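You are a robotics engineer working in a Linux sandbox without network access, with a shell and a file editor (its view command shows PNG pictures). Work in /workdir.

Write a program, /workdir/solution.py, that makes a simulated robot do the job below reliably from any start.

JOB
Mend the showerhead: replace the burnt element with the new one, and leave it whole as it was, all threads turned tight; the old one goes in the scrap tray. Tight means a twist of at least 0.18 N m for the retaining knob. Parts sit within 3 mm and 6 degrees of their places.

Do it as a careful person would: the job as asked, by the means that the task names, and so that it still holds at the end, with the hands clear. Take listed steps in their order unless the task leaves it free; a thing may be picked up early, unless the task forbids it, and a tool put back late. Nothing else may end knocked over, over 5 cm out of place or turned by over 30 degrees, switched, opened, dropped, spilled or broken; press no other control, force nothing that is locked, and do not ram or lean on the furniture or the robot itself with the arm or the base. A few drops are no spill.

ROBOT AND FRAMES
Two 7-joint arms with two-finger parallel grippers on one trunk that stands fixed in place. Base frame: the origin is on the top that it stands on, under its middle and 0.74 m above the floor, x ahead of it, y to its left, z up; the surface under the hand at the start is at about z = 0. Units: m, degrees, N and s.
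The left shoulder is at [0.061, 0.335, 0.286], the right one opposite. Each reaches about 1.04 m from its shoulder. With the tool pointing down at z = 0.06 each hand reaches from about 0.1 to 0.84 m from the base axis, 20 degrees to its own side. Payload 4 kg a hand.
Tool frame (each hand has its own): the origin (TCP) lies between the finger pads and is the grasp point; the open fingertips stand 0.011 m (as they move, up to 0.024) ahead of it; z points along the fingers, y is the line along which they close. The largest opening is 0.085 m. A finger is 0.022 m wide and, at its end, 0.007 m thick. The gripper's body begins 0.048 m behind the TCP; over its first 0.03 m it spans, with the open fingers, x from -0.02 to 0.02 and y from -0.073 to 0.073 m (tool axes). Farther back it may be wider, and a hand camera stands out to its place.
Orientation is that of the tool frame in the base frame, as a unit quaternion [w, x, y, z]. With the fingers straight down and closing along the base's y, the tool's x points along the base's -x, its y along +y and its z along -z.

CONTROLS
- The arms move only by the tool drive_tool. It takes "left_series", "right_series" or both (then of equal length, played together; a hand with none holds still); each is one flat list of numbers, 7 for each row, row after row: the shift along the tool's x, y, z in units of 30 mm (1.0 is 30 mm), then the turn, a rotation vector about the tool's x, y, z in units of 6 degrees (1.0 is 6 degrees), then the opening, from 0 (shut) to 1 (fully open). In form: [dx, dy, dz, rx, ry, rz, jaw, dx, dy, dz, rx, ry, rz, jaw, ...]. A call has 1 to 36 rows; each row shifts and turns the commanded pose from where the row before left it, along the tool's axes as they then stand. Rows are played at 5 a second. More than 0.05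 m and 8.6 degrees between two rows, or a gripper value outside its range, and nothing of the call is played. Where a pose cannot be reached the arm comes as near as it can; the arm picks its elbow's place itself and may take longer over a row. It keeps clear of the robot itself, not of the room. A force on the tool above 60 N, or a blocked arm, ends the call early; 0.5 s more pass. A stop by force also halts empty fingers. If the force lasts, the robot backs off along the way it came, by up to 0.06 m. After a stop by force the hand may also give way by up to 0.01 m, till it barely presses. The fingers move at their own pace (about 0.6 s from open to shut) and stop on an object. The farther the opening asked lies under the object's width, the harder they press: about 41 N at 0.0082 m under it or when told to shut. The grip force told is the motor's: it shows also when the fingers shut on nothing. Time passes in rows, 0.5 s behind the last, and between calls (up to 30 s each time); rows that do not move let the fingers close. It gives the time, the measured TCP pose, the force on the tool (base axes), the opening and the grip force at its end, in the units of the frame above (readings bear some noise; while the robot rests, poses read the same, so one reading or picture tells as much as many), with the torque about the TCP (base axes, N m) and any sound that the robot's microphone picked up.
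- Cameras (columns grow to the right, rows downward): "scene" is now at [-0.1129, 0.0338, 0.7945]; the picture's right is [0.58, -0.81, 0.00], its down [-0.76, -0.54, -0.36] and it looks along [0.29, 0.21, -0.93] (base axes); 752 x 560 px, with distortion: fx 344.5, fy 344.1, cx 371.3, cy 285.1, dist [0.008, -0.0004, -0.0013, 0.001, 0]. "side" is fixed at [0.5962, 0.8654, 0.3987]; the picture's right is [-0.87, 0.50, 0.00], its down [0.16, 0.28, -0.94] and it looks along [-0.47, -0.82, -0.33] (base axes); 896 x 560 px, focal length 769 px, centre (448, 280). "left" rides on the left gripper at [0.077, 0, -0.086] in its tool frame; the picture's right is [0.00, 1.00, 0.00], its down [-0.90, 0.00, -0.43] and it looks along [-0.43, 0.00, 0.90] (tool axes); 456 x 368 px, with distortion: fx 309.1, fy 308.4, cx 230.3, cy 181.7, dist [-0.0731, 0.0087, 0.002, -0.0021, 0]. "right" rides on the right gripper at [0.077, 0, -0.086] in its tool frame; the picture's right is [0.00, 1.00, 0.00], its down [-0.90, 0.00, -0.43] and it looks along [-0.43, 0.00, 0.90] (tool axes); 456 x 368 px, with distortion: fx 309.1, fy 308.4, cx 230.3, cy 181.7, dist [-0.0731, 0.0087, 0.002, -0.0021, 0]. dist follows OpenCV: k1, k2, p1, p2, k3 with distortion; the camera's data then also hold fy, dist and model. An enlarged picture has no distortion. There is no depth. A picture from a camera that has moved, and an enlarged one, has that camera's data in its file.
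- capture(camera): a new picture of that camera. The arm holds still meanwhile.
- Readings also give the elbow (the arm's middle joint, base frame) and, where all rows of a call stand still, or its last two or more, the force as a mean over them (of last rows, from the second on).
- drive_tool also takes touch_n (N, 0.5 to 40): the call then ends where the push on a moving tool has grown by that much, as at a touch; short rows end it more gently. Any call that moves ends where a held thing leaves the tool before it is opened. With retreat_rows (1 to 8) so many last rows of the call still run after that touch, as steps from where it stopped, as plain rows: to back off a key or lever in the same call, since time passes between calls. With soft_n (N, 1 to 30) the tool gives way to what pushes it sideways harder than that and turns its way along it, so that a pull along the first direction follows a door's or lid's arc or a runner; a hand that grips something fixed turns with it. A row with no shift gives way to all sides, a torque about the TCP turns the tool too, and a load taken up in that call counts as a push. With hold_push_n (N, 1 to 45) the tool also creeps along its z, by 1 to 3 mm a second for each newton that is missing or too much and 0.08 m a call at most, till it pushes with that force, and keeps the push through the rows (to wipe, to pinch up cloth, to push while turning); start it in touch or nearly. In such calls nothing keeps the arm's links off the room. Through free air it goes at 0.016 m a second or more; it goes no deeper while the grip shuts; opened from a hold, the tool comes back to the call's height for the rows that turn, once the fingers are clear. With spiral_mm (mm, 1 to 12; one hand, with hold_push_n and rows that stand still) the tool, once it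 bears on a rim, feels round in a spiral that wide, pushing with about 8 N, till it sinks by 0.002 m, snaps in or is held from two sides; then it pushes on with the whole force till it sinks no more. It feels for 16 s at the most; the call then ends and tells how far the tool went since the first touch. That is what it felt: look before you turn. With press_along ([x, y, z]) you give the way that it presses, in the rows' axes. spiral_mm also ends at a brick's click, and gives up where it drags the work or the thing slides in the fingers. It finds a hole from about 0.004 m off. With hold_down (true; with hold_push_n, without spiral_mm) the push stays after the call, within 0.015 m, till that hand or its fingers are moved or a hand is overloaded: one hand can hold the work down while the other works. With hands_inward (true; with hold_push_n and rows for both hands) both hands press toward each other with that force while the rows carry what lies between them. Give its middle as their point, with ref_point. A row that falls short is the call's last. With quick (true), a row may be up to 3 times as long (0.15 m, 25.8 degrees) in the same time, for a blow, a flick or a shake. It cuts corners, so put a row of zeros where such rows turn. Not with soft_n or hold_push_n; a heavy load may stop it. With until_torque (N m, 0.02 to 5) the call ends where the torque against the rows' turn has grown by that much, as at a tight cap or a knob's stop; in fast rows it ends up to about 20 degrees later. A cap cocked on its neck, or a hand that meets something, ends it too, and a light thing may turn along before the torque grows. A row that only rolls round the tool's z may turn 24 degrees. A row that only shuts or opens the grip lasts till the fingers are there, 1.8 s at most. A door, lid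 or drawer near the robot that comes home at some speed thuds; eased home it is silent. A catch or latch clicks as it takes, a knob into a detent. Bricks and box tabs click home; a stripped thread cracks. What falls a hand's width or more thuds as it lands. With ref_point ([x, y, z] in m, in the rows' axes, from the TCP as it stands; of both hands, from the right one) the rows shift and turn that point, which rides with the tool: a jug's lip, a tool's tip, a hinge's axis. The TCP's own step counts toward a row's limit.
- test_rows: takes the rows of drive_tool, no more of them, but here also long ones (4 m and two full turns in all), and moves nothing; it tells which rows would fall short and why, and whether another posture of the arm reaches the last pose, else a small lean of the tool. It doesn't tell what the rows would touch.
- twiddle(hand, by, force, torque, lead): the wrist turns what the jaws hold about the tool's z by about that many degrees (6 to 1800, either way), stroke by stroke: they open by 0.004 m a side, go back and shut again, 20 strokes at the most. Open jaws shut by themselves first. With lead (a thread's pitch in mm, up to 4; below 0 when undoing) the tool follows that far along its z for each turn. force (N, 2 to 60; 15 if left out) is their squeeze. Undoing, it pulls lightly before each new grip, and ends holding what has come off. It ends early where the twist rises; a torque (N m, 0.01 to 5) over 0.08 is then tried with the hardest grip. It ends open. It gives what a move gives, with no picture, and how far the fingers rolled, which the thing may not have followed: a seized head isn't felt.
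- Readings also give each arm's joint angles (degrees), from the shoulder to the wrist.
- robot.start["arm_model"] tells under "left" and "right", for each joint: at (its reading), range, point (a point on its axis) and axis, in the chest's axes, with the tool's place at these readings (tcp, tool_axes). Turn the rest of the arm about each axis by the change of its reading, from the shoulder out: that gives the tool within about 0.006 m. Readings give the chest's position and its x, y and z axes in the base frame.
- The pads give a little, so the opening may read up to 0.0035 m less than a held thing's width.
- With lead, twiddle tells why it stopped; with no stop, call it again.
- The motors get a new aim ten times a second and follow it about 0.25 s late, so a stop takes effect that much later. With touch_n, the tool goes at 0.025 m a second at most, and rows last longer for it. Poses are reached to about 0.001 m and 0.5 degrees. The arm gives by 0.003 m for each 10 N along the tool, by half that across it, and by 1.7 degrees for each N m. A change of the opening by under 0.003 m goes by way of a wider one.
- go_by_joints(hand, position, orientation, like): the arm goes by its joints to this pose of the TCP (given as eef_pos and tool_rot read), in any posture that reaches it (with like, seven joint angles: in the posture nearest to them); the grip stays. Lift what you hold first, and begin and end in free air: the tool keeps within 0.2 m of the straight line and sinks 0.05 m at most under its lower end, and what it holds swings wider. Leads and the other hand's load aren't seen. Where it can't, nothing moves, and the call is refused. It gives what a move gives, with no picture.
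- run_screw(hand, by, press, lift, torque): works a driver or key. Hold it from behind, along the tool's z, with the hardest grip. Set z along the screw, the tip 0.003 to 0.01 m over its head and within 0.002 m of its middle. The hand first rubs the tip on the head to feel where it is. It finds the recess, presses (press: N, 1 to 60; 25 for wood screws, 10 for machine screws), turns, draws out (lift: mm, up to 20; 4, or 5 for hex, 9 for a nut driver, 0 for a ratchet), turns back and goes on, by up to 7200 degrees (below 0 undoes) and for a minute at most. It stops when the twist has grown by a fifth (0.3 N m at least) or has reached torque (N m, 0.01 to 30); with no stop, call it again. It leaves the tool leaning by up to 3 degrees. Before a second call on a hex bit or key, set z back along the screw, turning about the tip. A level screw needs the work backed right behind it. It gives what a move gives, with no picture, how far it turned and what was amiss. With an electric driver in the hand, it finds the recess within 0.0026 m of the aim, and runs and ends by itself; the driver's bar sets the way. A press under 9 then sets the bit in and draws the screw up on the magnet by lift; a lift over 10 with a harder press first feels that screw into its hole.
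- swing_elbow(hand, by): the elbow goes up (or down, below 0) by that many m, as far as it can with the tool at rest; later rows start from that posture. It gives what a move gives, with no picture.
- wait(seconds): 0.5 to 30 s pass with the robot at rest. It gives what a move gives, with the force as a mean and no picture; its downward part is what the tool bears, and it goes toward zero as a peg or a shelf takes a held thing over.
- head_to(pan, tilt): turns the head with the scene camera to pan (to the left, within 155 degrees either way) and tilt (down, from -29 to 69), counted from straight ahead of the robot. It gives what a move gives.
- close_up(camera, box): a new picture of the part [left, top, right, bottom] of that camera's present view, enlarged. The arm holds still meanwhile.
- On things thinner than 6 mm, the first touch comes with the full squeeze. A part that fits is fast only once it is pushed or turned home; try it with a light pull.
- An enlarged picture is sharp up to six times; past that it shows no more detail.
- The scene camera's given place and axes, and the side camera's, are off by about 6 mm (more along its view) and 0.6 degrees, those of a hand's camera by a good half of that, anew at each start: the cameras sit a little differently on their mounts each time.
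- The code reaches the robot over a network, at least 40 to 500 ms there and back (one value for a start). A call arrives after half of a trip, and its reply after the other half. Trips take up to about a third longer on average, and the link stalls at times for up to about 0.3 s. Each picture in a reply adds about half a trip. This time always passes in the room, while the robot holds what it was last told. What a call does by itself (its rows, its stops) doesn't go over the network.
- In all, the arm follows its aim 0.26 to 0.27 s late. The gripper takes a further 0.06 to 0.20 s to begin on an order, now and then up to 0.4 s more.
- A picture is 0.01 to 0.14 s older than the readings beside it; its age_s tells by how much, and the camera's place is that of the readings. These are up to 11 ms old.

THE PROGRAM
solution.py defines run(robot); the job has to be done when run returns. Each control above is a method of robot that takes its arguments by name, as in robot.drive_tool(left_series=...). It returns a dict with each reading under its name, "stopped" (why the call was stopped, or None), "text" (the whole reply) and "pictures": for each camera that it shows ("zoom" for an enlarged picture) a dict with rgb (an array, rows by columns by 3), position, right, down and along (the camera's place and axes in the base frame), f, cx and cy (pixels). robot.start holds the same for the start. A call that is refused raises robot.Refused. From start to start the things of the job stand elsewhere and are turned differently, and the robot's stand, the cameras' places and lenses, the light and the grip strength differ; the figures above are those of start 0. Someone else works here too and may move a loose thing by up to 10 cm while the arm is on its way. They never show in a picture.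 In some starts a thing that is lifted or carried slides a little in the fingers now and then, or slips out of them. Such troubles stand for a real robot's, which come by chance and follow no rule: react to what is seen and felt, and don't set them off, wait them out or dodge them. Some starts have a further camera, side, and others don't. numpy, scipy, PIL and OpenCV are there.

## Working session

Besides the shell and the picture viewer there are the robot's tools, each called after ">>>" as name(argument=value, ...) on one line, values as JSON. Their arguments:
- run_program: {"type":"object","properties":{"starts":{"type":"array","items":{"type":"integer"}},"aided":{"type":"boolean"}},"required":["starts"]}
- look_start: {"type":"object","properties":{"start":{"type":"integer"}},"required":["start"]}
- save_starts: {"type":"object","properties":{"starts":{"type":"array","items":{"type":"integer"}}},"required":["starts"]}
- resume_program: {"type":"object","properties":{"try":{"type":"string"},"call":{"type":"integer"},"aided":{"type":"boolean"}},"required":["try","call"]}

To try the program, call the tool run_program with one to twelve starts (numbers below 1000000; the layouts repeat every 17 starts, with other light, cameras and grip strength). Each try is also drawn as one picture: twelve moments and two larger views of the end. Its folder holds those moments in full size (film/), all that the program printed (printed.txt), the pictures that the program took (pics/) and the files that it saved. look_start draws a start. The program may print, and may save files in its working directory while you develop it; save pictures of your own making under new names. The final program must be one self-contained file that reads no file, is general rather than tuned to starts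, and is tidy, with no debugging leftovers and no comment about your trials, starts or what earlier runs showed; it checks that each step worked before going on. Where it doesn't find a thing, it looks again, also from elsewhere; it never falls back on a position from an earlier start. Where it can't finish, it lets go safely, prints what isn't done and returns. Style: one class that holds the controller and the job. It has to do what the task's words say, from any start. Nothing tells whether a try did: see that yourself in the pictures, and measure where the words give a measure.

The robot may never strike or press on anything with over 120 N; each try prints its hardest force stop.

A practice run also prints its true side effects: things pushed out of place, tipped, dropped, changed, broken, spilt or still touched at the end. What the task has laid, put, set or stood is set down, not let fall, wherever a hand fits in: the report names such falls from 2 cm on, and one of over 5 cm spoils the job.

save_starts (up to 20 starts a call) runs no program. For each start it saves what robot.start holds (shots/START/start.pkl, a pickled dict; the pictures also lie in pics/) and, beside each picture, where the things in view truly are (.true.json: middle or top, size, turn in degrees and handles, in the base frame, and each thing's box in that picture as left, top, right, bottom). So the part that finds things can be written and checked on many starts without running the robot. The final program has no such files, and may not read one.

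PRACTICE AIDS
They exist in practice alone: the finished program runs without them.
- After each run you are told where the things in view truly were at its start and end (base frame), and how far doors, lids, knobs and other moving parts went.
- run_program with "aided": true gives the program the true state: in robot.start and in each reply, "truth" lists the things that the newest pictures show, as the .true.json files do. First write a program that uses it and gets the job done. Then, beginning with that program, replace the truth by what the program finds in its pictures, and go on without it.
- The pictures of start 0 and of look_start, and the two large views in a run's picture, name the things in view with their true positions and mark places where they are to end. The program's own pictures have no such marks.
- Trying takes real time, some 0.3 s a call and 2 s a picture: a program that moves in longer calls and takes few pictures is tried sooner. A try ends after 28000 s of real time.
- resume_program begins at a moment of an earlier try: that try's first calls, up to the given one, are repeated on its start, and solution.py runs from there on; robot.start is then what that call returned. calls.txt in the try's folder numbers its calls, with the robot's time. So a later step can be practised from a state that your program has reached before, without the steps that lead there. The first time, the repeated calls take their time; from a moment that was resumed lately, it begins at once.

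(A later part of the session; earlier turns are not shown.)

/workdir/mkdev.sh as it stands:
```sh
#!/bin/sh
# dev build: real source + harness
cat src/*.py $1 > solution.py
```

>>> run_program(starts=[17,18,19,20,21,22,23,24,25,26,27,28], aided=true)

```text
start 17: the program ran to its end; ended at 388 s after 195 calls; force stops 0; side effects: none; picture: runs/017_start17/film.png
truly, at the start (base frame, m): shower body middle [0.152, 0.166, 0.064], turned 133.0 degrees; spray rose middle [0.127, 0.192, 0.091], turned 133.0 degrees; new element middle [0.263, 0.438, 0.026], turned -4.0 degrees; retaining knob middle [0.127, 0.192, 0.125], turned 133.0 degrees; shower scrap top [0.237, -0.074, 0.004], turned -88.0 degrees; black plug middle [0.398, 0.653, 0.006], turned -75.0 degrees; red lead middle [0.463, 0.614, 0.002]; black plug middle [0.398, 0.691, 0.006], turned -70.0 degrees; red plug middle [0.348, 0.633, 0.006], turned -84.0 degrees; red plug middle [0.348, 0.595, 0.006], turned 55.0 degrees; black lead middle [0.512, 0.672, 0.002]; small orange t-shirt middle [0.429, 0.48, 0.023]; yellow plug middle [0.348, 0.711, 0.006], turned 69.0 degrees; yellow lead middle [0.462, 0.73, 0.002]; yellow plug middle [0.348, 0.749, 0.006], turned -80.0 degrees; leaflet middle [0.598, 0.156, 0.133], turned -89.0 degrees
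truly, at the end (base frame, m): shower body middle [0.152, 0.166, 0.064], turned 135.0 degrees; heating chamber middle [0.29, 0.286, 0.026], turned 136.0 degrees; strainer disc middle [0.425, 0.046, 0.008], turned 112.0 degrees; spray rose middle [0.341, 0.17, 0.025], turned 126.0 degrees; new element middle [0.263, 0.438, 0.026], turned -4.0 degrees; retaining knob middle [0.255, 0.226, 0.009], turned -161.0 degrees; burnt element middle [0.126, 0.191, 0.052], turned 135.0 degrees; shower scrap top [0.237, -0.074, 0.004], turned -88.0 degrees; red plug middle [0.348, 0.595, 0.006], turned 55.0 degrees; small orange t-shirt middle [0.429, 0.48, 0.023]; red plug middle [0.348, 0.633, 0.006], turned -84.0 degrees; black plug middle [0.398, 0.653, 0.006], turned -75.0 degrees; white plug middle [0.348, -0.45, 0.006], turned 89.0 degrees; blue plug middle [0.398, -0.431, 0.006], turned 86.0 degrees; black plug middle [0.398, 0.691, 0.006], turned -70.0 degrees; red lead middle [0.463, 0.614, 0.002]
167 Trouble: the right arm was stopped: out of reach.
175 Trouble: the right arm was stopped: out of reach.
183 Trouble: the right arm was stopped: out of reach.
191 Trouble: the right arm was stopped: out of reach.
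END 5 of 12

start 18: the program ran to its end; ended at 725 s after 324 calls; force stops 0; side effects: none; picture: runs/017_start18/film.png
truly, at the start (base frame, m): shower body middle [0.279, -0.052, 0.064], turned -150.0 degrees; spray rose middle [0.248, -0.07, 0.091], turned -150.0 degrees; new element middle [0.162, 0.221, 0.026], turned -37.0 degrees; retaining knob middle [0.248, -0.07, 0.125], turned -150.0 degrees; shower scrap top [0.188, -0.278, 0.004], turned -89.0 degrees; leaflet middle [0.58, -0.007, 0.133], turned -90.0 degrees; small yellow t-shirt middle [0.374, -0.403, 0.021]; small orange t-shirt middle [0.379, 0.28, 0.023]; spares tray middle [0.2, 0.17, 0.011], turned -90.0 degrees; green lead middle [0.412, -0.554, 0.002]; green plug middle [0.298, -0.535, 0.006], turned -77.0 degrees; scrap tray middle [0.188, -0.278, 0.011], turned -89.0 degrees; blue lead middle [0.462, -0.612, 0.002]; red lead middle [0.413, 0.414, 0.002]; blue plug middle [0.348, -0.593, 0.006], turned -75.0 degrees; red plug middle [0.298, 0.395, 0.006], turned 55.0 degrees
truly, at the end (base frame, m): shower body middle [0.276, -0.054, 0.064], turned -150.0 degrees; spray rose middle [0.245, -0.072, 0.091], turned -151.0 degrees; new element middle [0.245, -0.072, 0.052], turned -64.0 degrees; retaining knob middle [0.245, -0.072, 0.125], turned -109.0 degrees; burnt element middle [0.187, -0.271, 0.026], turned 159.0 degrees; shower scrap top [0.187, -0.278, 0.004], turned -89.0 degrees; blue plug middle [0.348, -0.593, 0.006], turned -75.0 degrees; yellow plug middle [0.298, 0.549, 0.006], turned -80.0 degrees; green plug middle [0.298, -0.573, 0.006], turned -79.0 degrees; green plug middle [0.298, -0.535, 0.006], turned -77.0 degrees; yellow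 plug middle [0.298, 0.511, 0.006], turned 69.0 degrees; black plug middle [0.348, 0.491, 0.006], turned -70.0 degrees; blue plug middle [0.348, -0.631, 0.006], turned 86.0 degrees; green lead middle [0.412, -0.554, 0.002]; yellow lead middle [0.412, 0.53, 0.002]; white plug middle [0.298, -0.65, 0.006], turned 89.0 degrees
185 Trouble: the fingers missed the chamber.
END 12 of 12

start 19: the program ran to its end; ended at 758 s after 366 calls; force stops 0; side effects: none; picture: runs/017_start19/film.png
truly, at the start (base frame, m): shower body middle [0.255, -0.097, 0.064], turned -146.0 degrees; spray rose middle [0.226, -0.117, 0.091], turned -146.0 degrees; new element middle [0.204, 0.25, 0.022], turned 43.0 degrees; retaining knob middle [0.226, -0.117, 0.125], turned -146.0 degrees; shower scrap top [0.211, -0.294, 0.004], turned -102.0 degrees; small yellow t-shirt middle [0.374, -0.453, 0.021]; leaflet middle [0.563, -0.154, 0.133], turned -89.0 degrees; scrap tray middle [0.211, -0.294, 0.011], turned -102.0 degrees; green plug middle [0.298, -0.585, 0.006], turned -77.0 degrees; green lead middle [0.412, -0.604, 0.002]; green plug middle [0.298, -0.623, 0.006], turned -79.0 degrees; blue plug middle [0.348, -0.643, 0.006], turned -75.0 degrees; blue lead middle [0.462, -0.662, 0.002]; blue plug middle [0.348, -0.681, 0.006], turned 86.0 degrees; small orange t-shirt middle [0.379, 0.23, 0.023]; white plug middle [0.298, -0.7, 0.006], turned 89.0 degrees
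truly, at the end (base frame, m): shower body middle [0.257, -0.101, 0.064], turned -146.0 degrees; spray rose middle [0.228, -0.121, 0.091], turned -147.0 degrees; new element middle [0.227, -0.121, 0.052], turned 17.0 degrees; retaining knob middle [0.227, -0.121, 0.125], turned -30.0 degrees; burnt element middle [0.208, -0.309, 0.026], turned -138.0 degrees; shower scrap top [0.211, -0.294, 0.004], turned -102.0 degrees; green plug middle [0.298, -0.585, 0.006], turned -77.0 degrees; small yellow t-shirt middle [0.374, -0.453, 0.021]; green plug middle [0.298, -0.623, 0.006], turned -79.0 degrees; blue plug middle [0.348, -0.643, 0.006], turned -75.0 degrees; green lead middle [0.412, -0.604, 0.002]; yellow plug middle [0.298, 0.461, 0.006], turned 69.0 degrees; black plug middle [0.348, 0.441, 0.006], turned -70.0 degrees; yellow lead middle [0.412, 0.48, 0.002]; blue plug middle [0.348, -0.681, 0.006], turned 86.0 degrees; white plug middle [0.298, -0.7, 0.006], turned 89.0 degrees
264 Trouble: the fingers missed the knob.
END 12 of 12

start 20: the program ran to its end; ended at 747 s after 342 calls; force stops 0; side effects: none; picture: runs/017_start20/film.png
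truly, at the start (base frame, m): shower body middle [0.209, 0.107, 0.064], turned -164.0 degrees; spray rose middle [0.175, 0.098, 0.091], turned -164.0 degrees; new element middle [0.217, 0.225, 0.022], turned 133.0 degrees; retaining knob middle [0.175, 0.098, 0.125], turned -164.0 degrees; shower scrap top [0.257, -0.089, 0.004], turned -106.0 degrees; small orange t-shirt middle [0.429, 0.43, 0.023]; red lead middle [0.463, 0.564, 0.002]; black plug middle [0.398, 0.603, 0.006], turned -75.0 degrees; black lead middle [0.512, 0.622, 0.002]; red plug middle [0.348, 0.545, 0.006], turned 55.0 degrees; black plug middle [0.398, 0.641, 0.006], turned -70.0 degrees; red plug middle [0.348, 0.583, 0.006], turned -84.0 degrees; yellow lead middle [0.462, 0.68, 0.002]; yellow plug middle [0.348, 0.661, 0.006], turned 69.0 degrees; leaflet middle [0.592, 0.078, 0.133], turned -72.0 degrees; yellow plug middle [0.348, 0.699, 0.006], turned -80.0 degrees
truly, at the end (base frame, m): shower body middle [0.207, 0.11, 0.064], turned -165.0 degrees; spray rose middle [0.172, 0.1, 0.091], turned -166.0 degrees; new element middle [0.173, 0.1, 0.052], turned 132.0 degrees; retaining knob middle [0.173, 0.1, 0.125], turned -82.0 degrees; burnt element middle [0.251, -0.091, 0.026], turned 158.0 degrees; shower scrap top [0.257, -0.089, 0.004], turned -106.0 degrees; red plug middle [0.348, 0.545, 0.006], turned 55.0 degrees; red plug middle [0.348, 0.583, 0.006], turned -84.0 degrees; white plug middle [0.348, -0.5, 0.006], turned 89.0 degrees; black plug middle [0.398, 0.603, 0.006], turned -75.0 degrees; blue plug middle [0.398, -0.481, 0.006], turned 86.0 degrees; black plug middle [0.398, 0.641, 0.006], turned -70.0 degrees; yellow plug middle [0.348, 0.661, 0.006], turned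 69.0 degrees; small orange t-shirt middle [0.429, 0.43, 0.023]; blue plug middle [0.398, -0.443, 0.006], turned -75.0 degrees; red lead middle [0.463, 0.564, 0.002]
280 Trouble: the fingers missed the knob.
END 12 of 12

start 21: the program ran to its end; ended at 348 s after 156 calls; force stops 0; side effects: none; picture: runs/017_start21/film.png
truly, at the start (base frame, m): shower body middle [0.313, -0.088, 0.064], turned -155.0 degrees; spray rose middle [0.28, -0.103, 0.091], turned -155.0 degrees; new element middle [0.237, 0.16, 0.026], turned -145.0 degrees; retaining knob middle [0.28, -0.103, 0.125], turned -155.0 degrees; shower scrap top [0.227, -0.286, 0.004], turned -96.0 degrees; small yellow t-shirt middle [0.374, -0.453, 0.021]; green lead middle [0.412, -0.604, 0.002]; small orange t-shirt middle [0.379, 0.23, 0.023]; leaflet middle [0.576, -0.139, 0.133], turned -93.0 degrees; blue lead middle [0.462, -0.662, 0.002]; green plug middle [0.298, -0.585, 0.006], turned -77.0 degrees; blue plug middle [0.348, -0.643, 0.006], turned -75.0 degrees; green plug middle [0.298, -0.623, 0.006], turned -79.0 degrees; blue plug middle [0.348, -0.681, 0.006], turned 86.0 degrees; spares tray middle [0.204, 0.119, 0.011], turned -87.0 degrees; white plug middle [0.298, -0.7, 0.006], turned 89.0 degrees
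truly, at the end (base frame, m): shower body middle [0.315, -0.092, 0.064], turned -158.0 degrees; spray rose middle [0.281, -0.106, 0.091], turned -158.0 degrees; new element middle [0.237, 0.16, 0.026], turned -145.0 degrees; retaining knob middle [0.281, -0.106, 0.132], turned 143.0 degrees; shower scrap top [0.227, -0.286, 0.004], turned -96.0 degrees; green plug middle [0.298, -0.585, 0.006], turned -77.0 degrees; small yellow t-shirt middle [0.374, -0.453, 0.021]; green plug middle [0.298, -0.623, 0.006], turned -79.0 degrees; blue plug middle [0.348, -0.643, 0.006], turned -75.0 degrees; green lead middle [0.412, -0.604, 0.002]; blue plug middle [0.348, -0.681, 0.006], turned 86.0 degrees; white plug middle [0.298, -0.7, 0.006], turned 89.0 degrees; blue lead middle [0.462, -0.662, 0.002]; black lead middle [0.462, 0.422, 0.002]; red lead middle [0.413, 0.364, 0.002]; scrap tray middle [0.227, -0.286, 0.011], turned -96.0 degrees
47 Trouble: the showerhead has been moved.
113 Trouble: the knob does not come off.
133 Trouble: the showerhead has been moved.
148 Trouble: the showerhead has been moved.
END 1 of 12

start 22: the program ran to its end; ended at 798 s after 293 calls; force stops 0; side effects: shower element is still touched; picture: runs/017_start22/film.png
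truly, at the start (base frame, m): shower body middle [0.15, 0.158, 0.064], turned 157.0 degrees; spray rose middle [0.117, 0.172, 0.091], turned 157.0 degrees; new element middle [0.266, 0.512, 0.022], turned -116.0 degrees; retaining knob middle [0.117, 0.172, 0.125], turned 157.0 degrees; shower scrap top [0.245, -0.078, 0.004], turned -91.0 degrees; black plug middle [0.398, 0.653, 0.006], turned -75.0 degrees; red lead middle [0.463, 0.614, 0.002]; black plug middle [0.398, 0.691, 0.006], turned -70.0 degrees; red plug middle [0.348, 0.633, 0.006], turned -84.0 degrees; red plug middle [0.348, 0.595, 0.006], turned 55.0 degrees; small orange t-shirt middle [0.429, 0.48, 0.023]; black lead middle [0.512, 0.672, 0.002]; yellow lead middle [0.462, 0.73, 0.002]; yellow plug middle [0.348, 0.711, 0.006], turned 69.0 degrees; yellow plug middle [0.348, 0.749, 0.006], turned -80.0 degrees; scrap tray middle [0.245, -0.078, 0.011], turned -91.0 degrees
truly, at the end (base frame, m): shower body middle [0.151, 0.16, 0.064], turned 159.0 degrees; heating chamber middle [0.149, 0.044, 0.026], turned 152.0 degrees; strainer disc middle [0.485, 0.175, 0.008], turned 125.0 degrees; spray rose middle [0.364, 0.215, 0.025], turned 136.0 degrees; new element middle [0.172, -0.2, 0.022], turned 155.0 degrees; retaining knob middle [0.264, 0.21, 0.009], turned 180.0 degrees; burnt element middle [0.251, -0.071, 0.026], turned 151.0 degrees; shower scrap top [0.245, -0.078, 0.004], turned -91.0 degrees; scrap tray middle [0.245, -0.078, 0.011], turned -91.0 degrees; green plug middle [0.348, -0.335, 0.006], turned -77.0 degrees; green plug middle [0.348, -0.373, 0.006], turned -79.0 degrees; small yellow t-shirt middle [0.424, -0.203, 0.021]; blue plug middle [0.398, -0.393, 0.006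], turned -75.0 degrees; white plug middle [0.348, -0.45, 0.006], turned 89.0 degrees; blue plug middle [0.398, -0.431, 0.006], turned 86.0 degrees; green lead middle [0.462, -0.354, 0.002]
209 Trouble: the new element could not be set down.
230 Trouble: the new element could not be set down.
251 Trouble: the new element could not be set down.
272 Trouble: the new element could not be set down.
293 Trouble: the new element could not be set down.
END 7 of 12

start 23: the program ran to its end; ended at 766 s after 341 calls; force stops 0; side effects: none; picture: runs/017_start23/film.png
truly, at the start (base frame, m): shower body middle [0.182, 0.018, 0.064], turned -161.0 degrees; spray rose middle [0.148, 0.007, 0.091], turned -161.0 degrees; new element middle [0.056, 0.24, 0.022], turned 126.0 degrees; retaining knob middle [0.148, 0.007, 0.125], turned -161.0 degrees; shower scrap top [0.211, -0.191, 0.004], turned -94.0 degrees; leaflet middle [0.538, -0.034, 0.133], turned -89.0 degrees; small yellow t-shirt middle [0.374, -0.353, 0.021]; small orange t-shirt middle [0.379, 0.33, 0.023]; scrap tray middle [0.211, -0.191, 0.011], turned -94.0 degrees; spares tray middle [0.219, 0.229, 0.011], turned -84.0 degrees; red plug middle [0.298, 0.445, 0.006], turned 55.0 degrees; red lead middle [0.413, 0.464, 0.002]; green lead middle [0.412, -0.504, 0.002]; green plug middle [0.298, -0.485, 0.006], turned -77.0 degrees; red plug middle [0.298, 0.483, 0.006], turned -84.0 degrees; black plug middle [0.348, 0.503, 0.006], turned -75.0 degrees
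truly, at the end (base frame, m): shower body middle [0.181, 0.012, 0.064], turned -162.0 degrees; heating chamber middle [0.146, 0.001, 0.056], turned -163.0 degrees; spray rose middle [0.146, 0.001, 0.091], turned -162.0 degrees; new element middle [0.146, 0.001, 0.052], turned 160.0 degrees; retaining knob middle [0.146, 0.001, 0.125], turned -53.0 degrees; burnt element middle [0.216, -0.184, 0.026], turned 177.0 degrees; shower scrap top [0.211, -0.191, 0.004], turned -94.0 degrees; black plug middle [0.348, 0.541, 0.006], turned -70.0 degrees; blue plug middle [0.348, -0.543, 0.006], turned -75.0 degrees; blue plug middle [0.348, -0.581, 0.006], turned 86.0 degrees; yellow plug middle [0.298, 0.561, 0.006], turned 69.0 degrees; black plug middle [0.348, 0.503, 0.006], turned -75.0 degrees; green plug middle [0.298, -0.523, 0.006], turned -79.0 degrees; white plug middle [0.298, -0.6, 0.006], turned 89.0 degrees; green plug middle [0.298, -0.485, 0.006], turned -77.0 degrees; red plug middle [0.298, 0.483, 0.006], turned -84.0 degrees
END 12 of 12

start 24: the program ran to its end; ended at 714 s after 316 calls; force stops 0; side effects: none; picture: runs/017_start24/film.png
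truly, at the start (base frame, m): shower body middle [0.232, -0.089, 0.064], turned -133.0 degrees; spray rose middle [0.208, -0.115, 0.091], turned -133.0 degrees; new element middle [0.203, 0.141, 0.026], turned 161.0 degrees; retaining knob middle [0.208, -0.115, 0.125], turned -133.0 degrees; shower scrap top [0.226, -0.293, 0.004], turned -84.0 degrees; small yellow t-shirt middle [0.374, -0.453, 0.021]; green lead middle [0.412, -0.604, 0.002]; blue plug middle [0.348, -0.643, 0.006], turned -75.0 degrees; green plug middle [0.298, -0.585, 0.006], turned -77.0 degrees; blue lead middle [0.462, -0.662, 0.002]; leaflet middle [0.603, -0.088, 0.133], turned -88.0 degrees; green plug middle [0.298, -0.623, 0.006], turned -79.0 degrees; blue plug middle [0.348, -0.681, 0.006], turned 86.0 degrees; white plug middle [0.298, -0.7, 0.006], turned 89.0 degrees; scrap tray middle [0.226, -0.293, 0.011], turned -84.0 degrees; small orange t-shirt middle [0.379, 0.23, 0.023]
truly, at the end (base frame, m): shower body middle [0.152, -0.045, 0.064], turned -132.0 degrees; spray rose middle [0.128, -0.071, 0.091], turned -135.0 degrees; new element middle [0.127, -0.071, 0.052], turned 143.0 degrees; retaining knob middle [0.127, -0.071, 0.125], turned 5.0 degrees; burnt element middle [0.251, -0.32, 0.026], turned -135.0 degrees; shower scrap top [0.226, -0.293, 0.004], turned -84.0 degrees; green plug middle [0.298, -0.585, 0.006], turned -77.0 degrees; small yellow t-shirt middle [0.374, -0.453, 0.021]; yellow plug middle [0.298, 0.499, 0.006], turned -80.0 degrees; green plug middle [0.298, -0.623, 0.006], turned -79.0 degrees; blue plug middle [0.348, -0.643, 0.006], turned -75.0 degrees; green lead middle [0.412, -0.604, 0.002]; yellow plug middle [0.298, 0.461, 0.006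], turned 69.0 degrees; black plug middle [0.348, 0.441, 0.006], turned -70.0 degrees; yellow lead middle [0.412, 0.48, 0.002]; blue plug middle [0.348, -0.681, 0.006], turned 86.0 degrees
END 12 of 12

start 25: the program ran to its end; ended at 727 s after 330 calls; force stops 0; side effects: none; picture: runs/017_start25/film.png
truly, at the start (base frame, m): shower body middle [0.226, 0.009, 0.064], turned 147.0 degrees; spray rose middle [0.196, 0.029, 0.091], turned 147.0 degrees; new element middle [0.158, 0.154, 0.022], turned 157.0 degrees; retaining knob middle [0.196, 0.029, 0.125], turned 147.0 degrees; shower scrap top [0.255, -0.2, 0.004], turned -97.0 degrees; small orange t-shirt middle [0.429, 0.33, 0.023]; red lead middle [0.463, 0.464, 0.002]; red plug middle [0.348, 0.445, 0.006], turned 55.0 degrees; black lead middle [0.512, 0.522, 0.002]; black plug middle [0.398, 0.503, 0.006], turned -75.0 degrees; red plug middle [0.348, 0.483, 0.006], turned -84.0 degrees; scrap tray middle [0.255, -0.2, 0.011], turned -97.0 degrees; spares tray middle [0.267, 0.231, 0.011], turned -88.0 degrees; black plug middle [0.398, 0.541, 0.006], turned -70.0 degrees; leaflet middle [0.643, -0.044, 0.133], turned -95.0 degrees; yellow lead middle [0.462, 0.58, 0.002]
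truly, at the end (base frame, m): shower body middle [0.224, 0.015, 0.064], turned 149.0 degrees; spray rose middle [0.193, 0.033, 0.091], turned 149.0 degrees; new element middle [0.193, 0.033, 0.052], turned 148.0 degrees; retaining knob middle [0.193, 0.033, 0.125], turned -142.0 degrees; burnt element middle [0.271, -0.18, 0.026], turned 41.0 degrees; shower scrap top [0.255, -0.2, 0.004], turned -97.0 degrees; yellow plug middle [0.348, 0.561, 0.006], turned 69.0 degrees; green plug middle [0.348, -0.523, 0.006], turned -79.0 degrees; yellow plug middle [0.348, 0.599, 0.006], turned -80.0 degrees; white plug middle [0.348, -0.6, 0.006], turned 89.0 degrees; black plug middle [0.398, 0.541, 0.006], turned -70.0 degrees; blue plug middle [0.398, -0.543, 0.006], turned -75.0 degrees; blue plug middle [0.398, -0.581, 0.006], turned 86.0 degrees; green plug middle [0.348, -0.485, 0.006], turned -77.0 degrees; red plug middle [0.348, 0.483, 0.006], turned -84.0 degrees; black plug middle [0.398, 0.503, 0.006], turned -75.0 degrees
273 Trouble: the fingers missed the knob.
END 12 of 12

start 26: the program ran to its end; ended at 824 s after 372 calls; force stops 0; side effects: none; picture: runs/017_start26/film.png
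truly, at the start (base frame, m): shower body middle [0.098, 0.127, 0.064], turned 179.0 degrees; spray rose middle [0.062, 0.128, 0.091], turned 179.0 degrees; new element middle [0.26, 0.016, 0.022], turned -167.0 degrees; retaining knob middle [0.062, 0.128, 0.125], turned 179.0 degrees; shower scrap top [0.177, -0.184, 0.004], turned -77.0 degrees; leaflet middle [0.593, -0.008, 0.133], turned -91.0 degrees; small orange t-shirt middle [0.379, 0.38, 0.023]; red lead middle [0.413, 0.514, 0.002]; black plug middle [0.348, 0.553, 0.006], turned -75.0 degrees; scrap tray middle [0.177, -0.184, 0.011], turned -77.0 degrees; black lead middle [0.462, 0.572, 0.002]; red plug middle [0.298, 0.495, 0.006], turned 55.0 degrees; red plug middle [0.298, 0.533, 0.006], turned -84.0 degrees; black plug middle [0.348, 0.591, 0.006], turned -70.0 degrees; small yellow t-shirt middle [0.374, -0.303, 0.021]; yellow lead middle [0.412, 0.63, 0.002]
truly, at the end (base frame, m): shower body middle [0.094, 0.128, 0.064], turned -178.0 degrees; spray rose middle [0.058, 0.126, 0.091], turned 174.0 degrees; new element middle [0.058, 0.127, 0.052], turned -152.0 degrees; retaining knob middle [0.058, 0.127, 0.125], turned -90.0 degrees; burnt element middle [0.17, -0.17, 0.026], turned -175.0 degrees; shower scrap top [0.177, -0.184, 0.004], turned -77.0 degrees; black plug middle [0.348, 0.553, 0.006], turned -75.0 degrees; blue plug middle [0.348, -0.531, 0.006], turned 86.0 degrees; black plug middle [0.348, 0.591, 0.006], turned -70.0 degrees; white plug middle [0.298, -0.55, 0.006], turned 89.0 degrees; red plug middle [0.298, 0.533, 0.006], turned -84.0 degrees; yellow plug middle [0.298, 0.611, 0.006], turned 69.0 degrees; blue plug middle [0.348, -0.493, 0.006], turned -75.0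 degrees; red plug middle [0.298, 0.495, 0.006], turned 55.0 degrees; green plug middle [0.298, -0.473, 0.006], turned -79.0 degrees; yellow plug middle [0.298, 0.649, 0.006], turned -80.0 degrees
269 Trouble: the knob did not take on the thread.
316 Trouble: the right arm was stopped: stopped in row 24 (right hand): the held thing left the tool; the commanded pose is now the measured one.
END 12 of 12

start 27: the program ran to its end; ended at 963 s after 455 calls; force stops 0; side effects: none; picture: runs/017_start27/film.png
truly, at the start (base frame, m): shower body middle [0.22, -0.053, 0.064], turned -158.0 degrees; spray rose middle [0.187, -0.067, 0.091], turned -158.0 degrees; new element middle [0.208, 0.161, 0.026], turned -27.0 degrees; retaining knob middle [0.187, -0.067, 0.125], turned -158.0 degrees; shower scrap top [0.25, -0.256, 0.004], turned -89.0 degrees; small yellow t-shirt middle [0.424, -0.403, 0.021]; leaflet middle [0.596, -0.058, 0.133], turned -92.0 degrees; scrap tray middle [0.25, -0.256, 0.011], turned -89.0 degrees; green plug middle [0.348, -0.535, 0.006], turned -77.0 degrees; green lead middle [0.462, -0.554, 0.002]; green plug middle [0.348, -0.573, 0.006], turned -79.0 degrees; blue plug middle [0.398, -0.593, 0.006], turned -75.0 degrees; blue lead middle [0.512, -0.612, 0.002]; small orange t-shirt middle [0.429, 0.28, 0.023]; blue plug middle [0.398, -0.631, 0.006], turned 86.0 degrees
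truly, at the end (base frame, m): shower body middle [0.219, -0.051, 0.064], turned -158.0 degrees; spray rose middle [0.185, -0.065, 0.091], turned -158.0 degrees; new element middle [0.185, -0.065, 0.052], turned -34.0 degrees; retaining knob middle [0.185, -0.065, 0.125], turned -45.0 degrees; burnt element middle [0.249, -0.27, 0.026], turned 118.0 degrees; shower scrap top [0.249, -0.256, 0.004], turned -89.0 degrees; green plug middle [0.348, -0.573, 0.006], turned -79.0 degrees; yellow plug middle [0.348, 0.549, 0.006], turned -80.0 degrees; green plug middle [0.348, -0.535, 0.006], turned -77.0 degrees; yellow plug middle [0.348, 0.511, 0.006], turned 69.0 degrees; blue plug middle [0.398, -0.593, 0.006], turned -75.0 degrees; black plug middle [0.398, 0.491, 0.006], turned -70.0 degrees; white plug middle [0.348, -0.65, 0.006], turned 89.0 degrees; blue plug middle [0.398, -0.631, 0.006], turned 86.0 degrees; black plug middle [0.398, 0.453, 0.006], turned -75.0 degrees; red plug middle [0.348, 0.433, 0.006], turned -84.0 degrees
273 Trouble: the knob did not take on the thread.
321 Trouble: the knob did not take on the thread.
376 Trouble: the fingers missed the knob.
END 12 of 12

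start 28: the program ran to its end; ended at 806 s after 405 calls; force stops 0; side effects: none; picture: runs/017_start28/film.png
truly, at the start (base frame, m): shower body middle [0.226, -0.109, 0.064], turned -162.0 degrees; spray rose middle [0.192, -0.121, 0.091], turned -162.0 degrees; new element middle [0.159, 0.086, 0.026], turned -135.0 degrees; retaining knob middle [0.192, -0.121, 0.125], turned -162.0 degrees; shower scrap top [0.207, -0.305, 0.004], turned -97.0 degrees; leaflet middle [0.539, -0.156, 0.133], turned -87.0 degrees; small yellow t-shirt middle [0.374, -0.453, 0.021]; green lead middle [0.412, -0.604, 0.002]; blue plug middle [0.348, -0.643, 0.006], turned -75.0 degrees; green plug middle [0.298, -0.585, 0.006], turned -77.0 degrees; green plug middle [0.298, -0.623, 0.006], turned -79.0 degrees; blue lead middle [0.462, -0.662, 0.002]; blue plug middle [0.348, -0.681, 0.006], turned 86.0 degrees; white plug middle [0.298, -0.7, 0.006], turned 89.0 degrees; bean cup middle [0.88, -0.07, 0.168], turned 0.0 degrees; maize cup middle [0.88, 0.08, 0.168], turned 0.0 degrees
truly, at the end (base frame, m): shower body middle [0.224, -0.101, 0.064], turned -164.0 degrees; spray rose middle [0.19, -0.11, 0.091], turned -159.0 degrees; new element middle [0.19, -0.111, 0.052], turned -129.0 degrees; retaining knob middle [0.046, -0.137, 0.009], turned -104.0 degrees; burnt element middle [0.21, -0.311, 0.026], turned -92.0 degrees; shower scrap top [0.208, -0.306, 0.004], turned -97.0 degrees; green plug middle [0.298, -0.585, 0.006], turned -77.0 degrees; small yellow t-shirt middle [0.374, -0.453, 0.021]; green plug middle [0.298, -0.623, 0.006], turned -79.0 degrees; blue plug middle [0.348, -0.643, 0.006], turned -75.0 degrees; green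 lead middle [0.412, -0.604, 0.002]; blue plug middle [0.348, -0.681, 0.006], turned 86.0 degrees; white plug middle [0.298, -0.7, 0.006], turned 89.0 degrees; blue lead middle [0.462, -0.662, 0.002]; black lead middle [0.462, 0.422, 0.002]; red lead middle [0.413, 0.364, 0.002]
275 Trouble: the knob did not take on the thread.
308 Trouble: the knob did not take on the thread.
356 Trouble: the knob did not take on the thread.
389 Trouble: the knob did not take on the thread.
END 11 of 12
```

```bash
cd /workdir
cat runs/017_start18/log.txt | cut -c1-170
```

```text
  0    0.0 STEP 0 find the showerhead, the new element and the scrap tray None
 22   40.4  find knob [252.4 -70.7 116.1] 0.76 73
 22   40.4  see rose [252.9 -69.2  69. ] moved [0.5 1.6 3. ] 0.75 121 err [4.9 0.8 3. ]
 22   40.4  find knob [249.4 -70.3 115.3] 0.77 61
 22   40.4  see rose [250.  -70.5  66.3] moved [ 0.6 -0.2  0.3] 0.79 119 err [ 2.  -0.5  0.3]
 22   40.4  find knob [249.9 -70.1 115.6] 0.86 63
 22   40.4  see rose [250.  -70.2  66.5] moved [ 0.2 -0.2  0.5] 0.93 111 err [ 2.  -0.2  0.5]
 22   40.4  find new element [163.  218.5   3.1] 0.64 86
 22   40.4  find new element [164.4 220.3   2.6] 0.75 82
 22   40.4  find new element [163.  222.9   3.1] 0.79 83
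 22   40.4  find new element [164.2 223.6   2.6] 0.81 81
 22   40.4  find new element [ 521.1 -171.5    2.1] 0.54 84
 22   40.4 STEP 1 unscrew the knob None
 22   40.4  plan left (2.89, 0.1, 30.0, 63, array([ -9., 231.]))
 22   40.4  plan right (3.07, 0.0, 36.0, 250, array([142., 382.]))
 25   54.5  see rose [249.3 -69.2  67.6] moved [-0.7  1.   1.6] 0.73 110 err [1.3 0.8 1.6]
 27   57.0  see rose [248.8 -68.7  67.8] moved [-0.5  0.5  1.8] 0.77 104 err [0.8 1.3 1.8]
 36   71.5  mount right 4 [ 1.5 -0.5  2.6 -6.  -0.7  0.4]
 36   71.5  mount right 4 [ 1.4 -0.5  2.6 -6.1 -0.5  0. ]
 38   75.5  see rose [248.2 -70.6  66. ] moved [-0.6 -2.  -0. ] 0.78 101 err [ 0.2 -0.6 -0. ]
 38   75.5  plan right (3.07, 0.0, 36.0, 250, array([142., 382.]))
 42   84.3  see rose [248.1 -70.7  66.2] moved [-0.1 -0.1  0.2] 0.79 110 err [ 0.1 -0.7  0.2]
 46   90.4  see rose [248.1 -71.1  66.2] moved [-0.  -0.4  0.2] 0.8 106 err [ 0.1 -0.1  0.2]
 46   90.4  see knob [247.8 -70.9 116.2] moved [-0.3  0.1 -2.8] 0.72 72 err [-0.2  0.1  0.2]
 49   96.1  grasp right knob [249.8   0. ] [-0.8 -0.  27.9] 0.0314 [-2.1, 0.9, 0.8]
 50   99.2  turn 250 382 116.6 False [-1.2, -1.7, 1.1] [0.04, 0.03, 0.03] 0.0314
 52  111.2  turn 142 382 117.5 False [-1.2, -2.3, 0.5] [-0.06, 0.02, 0.0] 0.0317
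 54  123.0  turn 142 382 118.3 False [0.3, -1.2, 3.3] [-0.02, 0.07, -0.04] 0.0318
 56  134.7  turn 142 382 119.1 False [-2.8, -2.7, 3.6] [-0.05, 0.01, -0.03] 0.0318
 58  146.7  turn 142 382 120.0 False [-1.6, -1.5, 2.6] [-0.05, 0.01, -0.03] 0.0319
 60  158.7  turn 142 382 120.8 False [0.0, 0.3, 0.8] [-0.12, -0.18, 0.03] 0.0319
 62  171.0  turn 142 382 121.6 False [-2.5, -0.9, 3.1] [-0.04, -0.01, -0.07] 0.0319
 65  174.7  onthread True 149.6
 67  186.4  turn 142 382 122.5 False [-2.6, -0.6, 2.5] [-0.06, 0.03, -0.01] 0.0319
 70  190.2  onthread True 150.5
 72  201.7  turn 142 382 123.3 False [0.9, -1.5, 3.0] [-0.06, 0.02, -0.04] 0.0317
 75  205.6  onthread True 151.3
 77  217.1  turn 142 382 124.1 False [-1.4, 0.7, 0.9] [0.04, 0.0, 0.01] 0.0317
 80  220.8  onthread False 152.1
 91  240.3  held knob [-0.6  0.  20. ] -0.0 err [-0.1 -0.5 -0.2]
 93  245.4  lower [145.3  50.5  20. ] [237.4  -0. ] 3.7 [-0.5, -0.5, 1.2]
 94  247.0  letgo knob [144.7  49.9   3.7]
 94  247.0 STEP 2 take off the rose right
 96  249.8  see rose [248.2 -71.4  66.2] moved [ 0.1 -0.3  0.2] 0.79 136 err [ 0.2 -0.4  0.2]
 99  255.2  grasp right rose [213.8   0. ] [-0.3  0.  61.7] 0.0319 [0.6, 1.4, -0.2]
103  260.1  held rose [-0.8 -0.3 61.5] 0.0 err [1.1 0.3 0.1]
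105  266.8  lower [ 335.8 -190.2   61.5] [187.   0.] -0.0 [-1.0, -0.5, 1.5]
106  268.2  letgo rose [ 335.1 -190.4   -0. ]
106  268.2 STEP 3 take off the strainer right
108  270.9  see body [247.8 -72.   -0. ] moved [-0.4 -0.6 -0. ] 0.92 138 err [ 1. -1. -0.]
111  276.7  grasp right strainer [213.8   0. ] [-0.6  0.  28. ] 0.0221 [-0.4, 0.4, 1.7]
115  282.0  held strainer [-1.   0.7 28.1] 0.0 err [ 0.5 -0.   0.1]
117  287.6  lower [ 64.7 131.2  28.1] [249.4   0. ] -0.0 [-0.2, -0.3, 1.1]
118  288.9  letgo strainer [ 64.6 129.7  -0. ]
118  288.9 STEP 4 take off the chamber right
120  292.5  see body [247.5 -71.9  -0. ] moved [-0.3  0.  -0. ] 0.93 168 err [ 0.6 -0.9 -0. ]
123  299.1  grasp right chamber [213.8   0. ] [-0.5 -0.  58.5] 0.0481 [-0.1, 0.5, -0.7]
127  305.2  held chamber [-0.5  0.9 58.4] -0.0 err [1.1 0.1 0.3]
129  310.9  lower [309.8  81.   58.4] [218.6  -0. ] 0.2 [-0.2, -0.3, 0.5]
130  312.3  letgo chamber [310.5  80.3   0.2]
130  312.3 STEP 5 pull out the burnt element right
134  316.9  see body [247.4 -72.1   0. ] moved [-0.1 -0.2  0. ] 0.91 172 err [ 0.6 -1.1  0. ]
136  319.1  see body [247.3 -71.6   0. ] moved [-0.1  0.5  0. ] 0.93 172 err [ 0.5 -0.6  0. ]
136  319.1  plan right (3.07, 0.0, 36.0, 250, array([142., 382.]))
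140  327.7  see body [247.2 -71.5  -0.1] moved [-0.1  0.1 -0.1] 0.92 172 err [ 0.3 -0.5 -0.1]
144  333.6  see body [247.1 -71.5  -0.1] moved [-0.  -0.  -0.1] 0.92 172 err [ 0.3 -0.5 -0.1]
147  339.5  grasp right burnt element [249.8   0. ] [-0.4  0.  54.5] 0.0317 [-0.7, -0.9, 2.9]
148  341.4 HEARD ['heard: pop']
155  354.9 STEP 6 put the burnt element in the scrap tray right
158  357.6  held burnt element [ 0.9  0.3 54.9] -0.0 err [-6.8 -2.3  7.2]
160  363.4  lower [ 206.8 -263.7   61.3] [199.8 -20. ] -0.9 [0.3, -0.6, 0.5]
161  364.8  letgo burnt element [ 189.4 -268.8    8.6]
163  366.7 STEP 7 put on the new element right
165  370.5  see new element [162.5 220.6   4.1] moved [-1.7 -3.   1.5] 0.9 80 err [ 0.5 -0.4  0.1]
168  376.2  grasp right new element [239.3   0. ] [-0.   0.  53.6] 0.0313 [-0.2, -0.5, 1.3]
171  381.1  see body [247.5 -72.3  -0.1] moved [ 0.4 -0.7 -0.1] 0.95 152 err [ 0.7 -0.3 -0.1]
172  381.1  held new element [ 1.   0.2 53.4] 0.0 err [ 1.  -0.6  0.1]
174  390.7 HEARD ['heard: snap']
174  390.7  lower [246.6 -72.7  83.4] [213.8   0. ] 0.2 [0.9, -0.4, 0.3]
176  394.3  letgo new element [247.4 -72.5  30.2]
178  396.4  see body [246.9 -73.2  -0.2] moved [-0.6 -0.9 -0.2] 0.94 172 err [ 1.1 -1.2 -0.2]
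179  396.4  see new element [247.  -73.2  30. ] moved [ 0.1 -0.   0. ] 0.86 72 err [ 1.  -0.2  0. ]
179  396.4 STEP 8 put on the chamber right
181  399.4  see chamber [310.4  80.5  -0.2] moved [-0.1  0.2 -0.2] 0.9 90 err [ 0.4 -0.5 -0.2]
185  407.7 TROUBLE the fingers missed the chamber
187  411.5  NOSEE chamber [295.  88.   0.] moved [-15.4   7.5   0. ] 0.0 0 err [-107.   43.    0.]
188  411.5  find chamber [402.9  44.8  -0.1] 0.88 91
190  414.5  see chamber [402.5  44.   -0.3] moved [-0.3 -0.8 -0.2] 0.9 90 err [ 0.5 -1.  -0.3]
193  420.5  grasp right chamber [218.6   0. ] [ 0.6 -0.  58.3] 0.0481 [0.8, 0.9, 0.0]
196  424.9  see body [247.  -73.2  -0.2] moved [ 0.  -0.  -0.2] 0.87 113 err [ 1.1 -1.2 -0.2]
197  424.9  held chamber [ 1.4  0.1 58.8] -0.0 err [-0.1  0.1 -0.7]
199  434.6  lower [245.8 -73.9  88.8] [213.8  -0. ] -0.4 [-0.5, -0.1, 0.1]
200  436.0  letgo chamber [246.6 -73.7  29.6]
202  438.0  see body [246.6 -73.9  -0. ] moved [-0.4 -0.7 -0. ] 0.94 168 err [ 0.5 -0.3 -0. ]
203  438.0  see chamber [246.5 -74.4  29.9] moved [-0.1 -0.6 -0.1] 0.91 84 err [ 0.5 -0.4 -0.1]
203  438.0 STEP 9 put on the strainer right
205  441.6  see strainer [ 64.8 129.3  -0.1] moved [ 0.2 -0.4 -0.1] 0.96 93 err [ 0.8 -0.7 -0.1]
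208  448.0  grasp right strainer [249.4   0. ] [-0.6  0.  28.5] 0.0222 [0.2, 0.4, 1.3]
211  452.9  see body [246.4 -73.5  -0.2] moved [-0.2  0.3 -0.2] 0.92 116 err [ 0.2  0.  -0.2]
212  452.9  held strainer [ 0.8  0.2 28.3] -0.0 err [0.6 0.4 0.6]
214  460.1  lower [245.6 -73.8 110.3] [213.8  -0. ] 0.1 [-0.1, -1.0, 0.2]
215  461.7  letgo strainer [246.  -73.3  82.1]
217  463.6  see body [246.6 -73.8   0. ] moved [ 0.2 -0.3  0. ] 0.93 138 err [ 0.4 -0.3  0. ]
218  463.6  see strainer [246.2 -73.8  81.7] moved [-0.3  0.  -0.3] 0.88 85 err [ 0.2 -0.8 -0.3]
218  463.6 STEP 10 put on the rose right
220  466.5  see rose [ 335.3 -191.3   -0.2] moved [ 0.2 -0.9 -0.2] 0.95 142 err [ 0.3 -0.3 -0.2]
223  472.8  grasp right rose [187.   0.] [ 0.5  0.  62.3] 0.0319 [-0.2, 0.0, -0.2]
226  477.0  see body [246.3 -73.5   0. ] moved [-0.3  0.3  0. ] 0.89 79 err [0.2 0.  0. ]
227  477.0  held rose [-0.   0.4 62.1] -0.0 err [ 0.3 -0.   0.3]
229  486.1  lower [246.1 -73.1 128.1] [213.8  -0. ] 0.3 [-0.2, 0.1, 0.2]
230  487.7  letgo rose [246.2 -73.1  66.3]
232  489.5  see rose [246.2 -73.3  66.2] moved [-0.1  0.2  0.2] 0.8 136 err [ 0.2 -0.3  0.2]
233  489.5  see rose [246.3 -73.3  66.2] moved [0.1 0.  0.2] 0.79 136 err [ 0.3 -0.3  0.2]
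233  489.5 STEP 11 screw the knob tight right
235  492.6  see knob [145.   49.4  -0.5] moved [ 0.3 -0.5 -0.5] 0.74 72 err [ 0.  -0.6 -0.5]
238  499.4  grasp right knob [237.4   0. ] [ 0.6 -0.  28. ] 0.0315 [0.3, -0.6, 1.0]
243  505.6  see rose [246.4 -73.5  65.9] moved [ 0.2 -0.2 -0.1] 0.71 123 err [ 0.4 -0.5 -0.1]
245  508.1  see rose [246.4 -73.3  66. ] moved [-0.   0.2  0. ] 0.78 118 err [ 0.4 -0.3  0. ]
245  508.1  plan right (2.98, 0.0, 30.0, 70, array([ 70., 310.]))
249  519.5  see rose [246.  -73.6  65.9] moved [-0.3 -0.3 -0.1] 0.77 115 err [ 0.  -0.6 -0.1]
253  525.5  see rose [246.  -73.6  66. ] moved [ 0. -0. -0.] 0.78 114 err [ 0.  -0.6 -0. ]
254  525.5  held knob [ 2.1 -0.5 27.3] -0.0 err [-0.  -0.9  0.3]
257  536.7  lower [247.8 -74.9 151.8] [309.8  -0. ] 2.8 [-0.8, -0.4, 0.6]
258  543.7  turn 310 70 125.4 False [1.1, -1.7, -0.8] [-0.02, -0.03, -0.02] 0.0315
262  548.4  onthread False 153.8
265  558.3  lower [247.8 -74.9 151.8] [309.8  -0. ] -0.3 [0.0, -0.9, -0.5]
266  565.2  turn 310 70 122.3 False [1.3, -2.0, 0.9] [-0.05, -0.15, -0.02] 0.0315
269  568.6  onthread True 150.7
271  580.8  turn 310 70 122.8 False [2.3, -1.1, 0.0] [0.05, 0.11, -0.01] 0.0315
273  592.6  turn 310 70 122.0 False [2.8, -1.8, -0.5] [-0.05, -0.03, 0.01] 0.0321
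275  604.2  turn 310 70 121.2 False [1.1, -1.7, 1.1] [0.01, -0.26, 0.04] 0.0316
277  615.9  turn 310 70 120.3 False [1.7, 0.0, -0.5] [0.02, 0.02, -0.01] 0.0316
279  627.5  turn 310 70 119.5 False [0.7, -1.7, -0.1] [0.01, 0.01, 0.01] 0.0321
281  639.0  turn 310 70 118.7 False [0.9, 0.2, -0.2] [0.06, -0.04, 0.0] 0.0315
283  650.4  turn 310 70 117.8 False [1.7, -0.3, 0.0] [-0.08, -0.1, 0.02] 0.0315
285  662.9  turn 310 71 117.0 True [1.4, -0.8, 0.7] [-0.01, 0.01, -0.13] 0.0317
287  669.4  twist 126.8 0.02
288  670.7  twist 123.8 0.15
291  674.4  twist 120.8 0.04
292  675.5  twist 117.8 0.15
295  679.2  twist 114.8 0.09
298  682.9  twist 111.8 0.07
301  686.6  twist 108.8 0.08
304  690.3  twist 105.8 0.05
307  693.9  twist 102.8 0.29
310  697.6  twist 99.8 0.39
311  698.9  letgo knob [244.9 -73.5 117.1]
320  716.0  see rose [245.5 -72.   66.1] moved [-0.5  1.7  0.1] 0.8 105 err [0.5 0.  0.1]
321  716.0  see knob [245.5 -72.4 116.2] moved [ 0.  -0.4  0.2] 0.8 72 err [ 0.5 -0.4  0.2]
324  724.6 END 12
```

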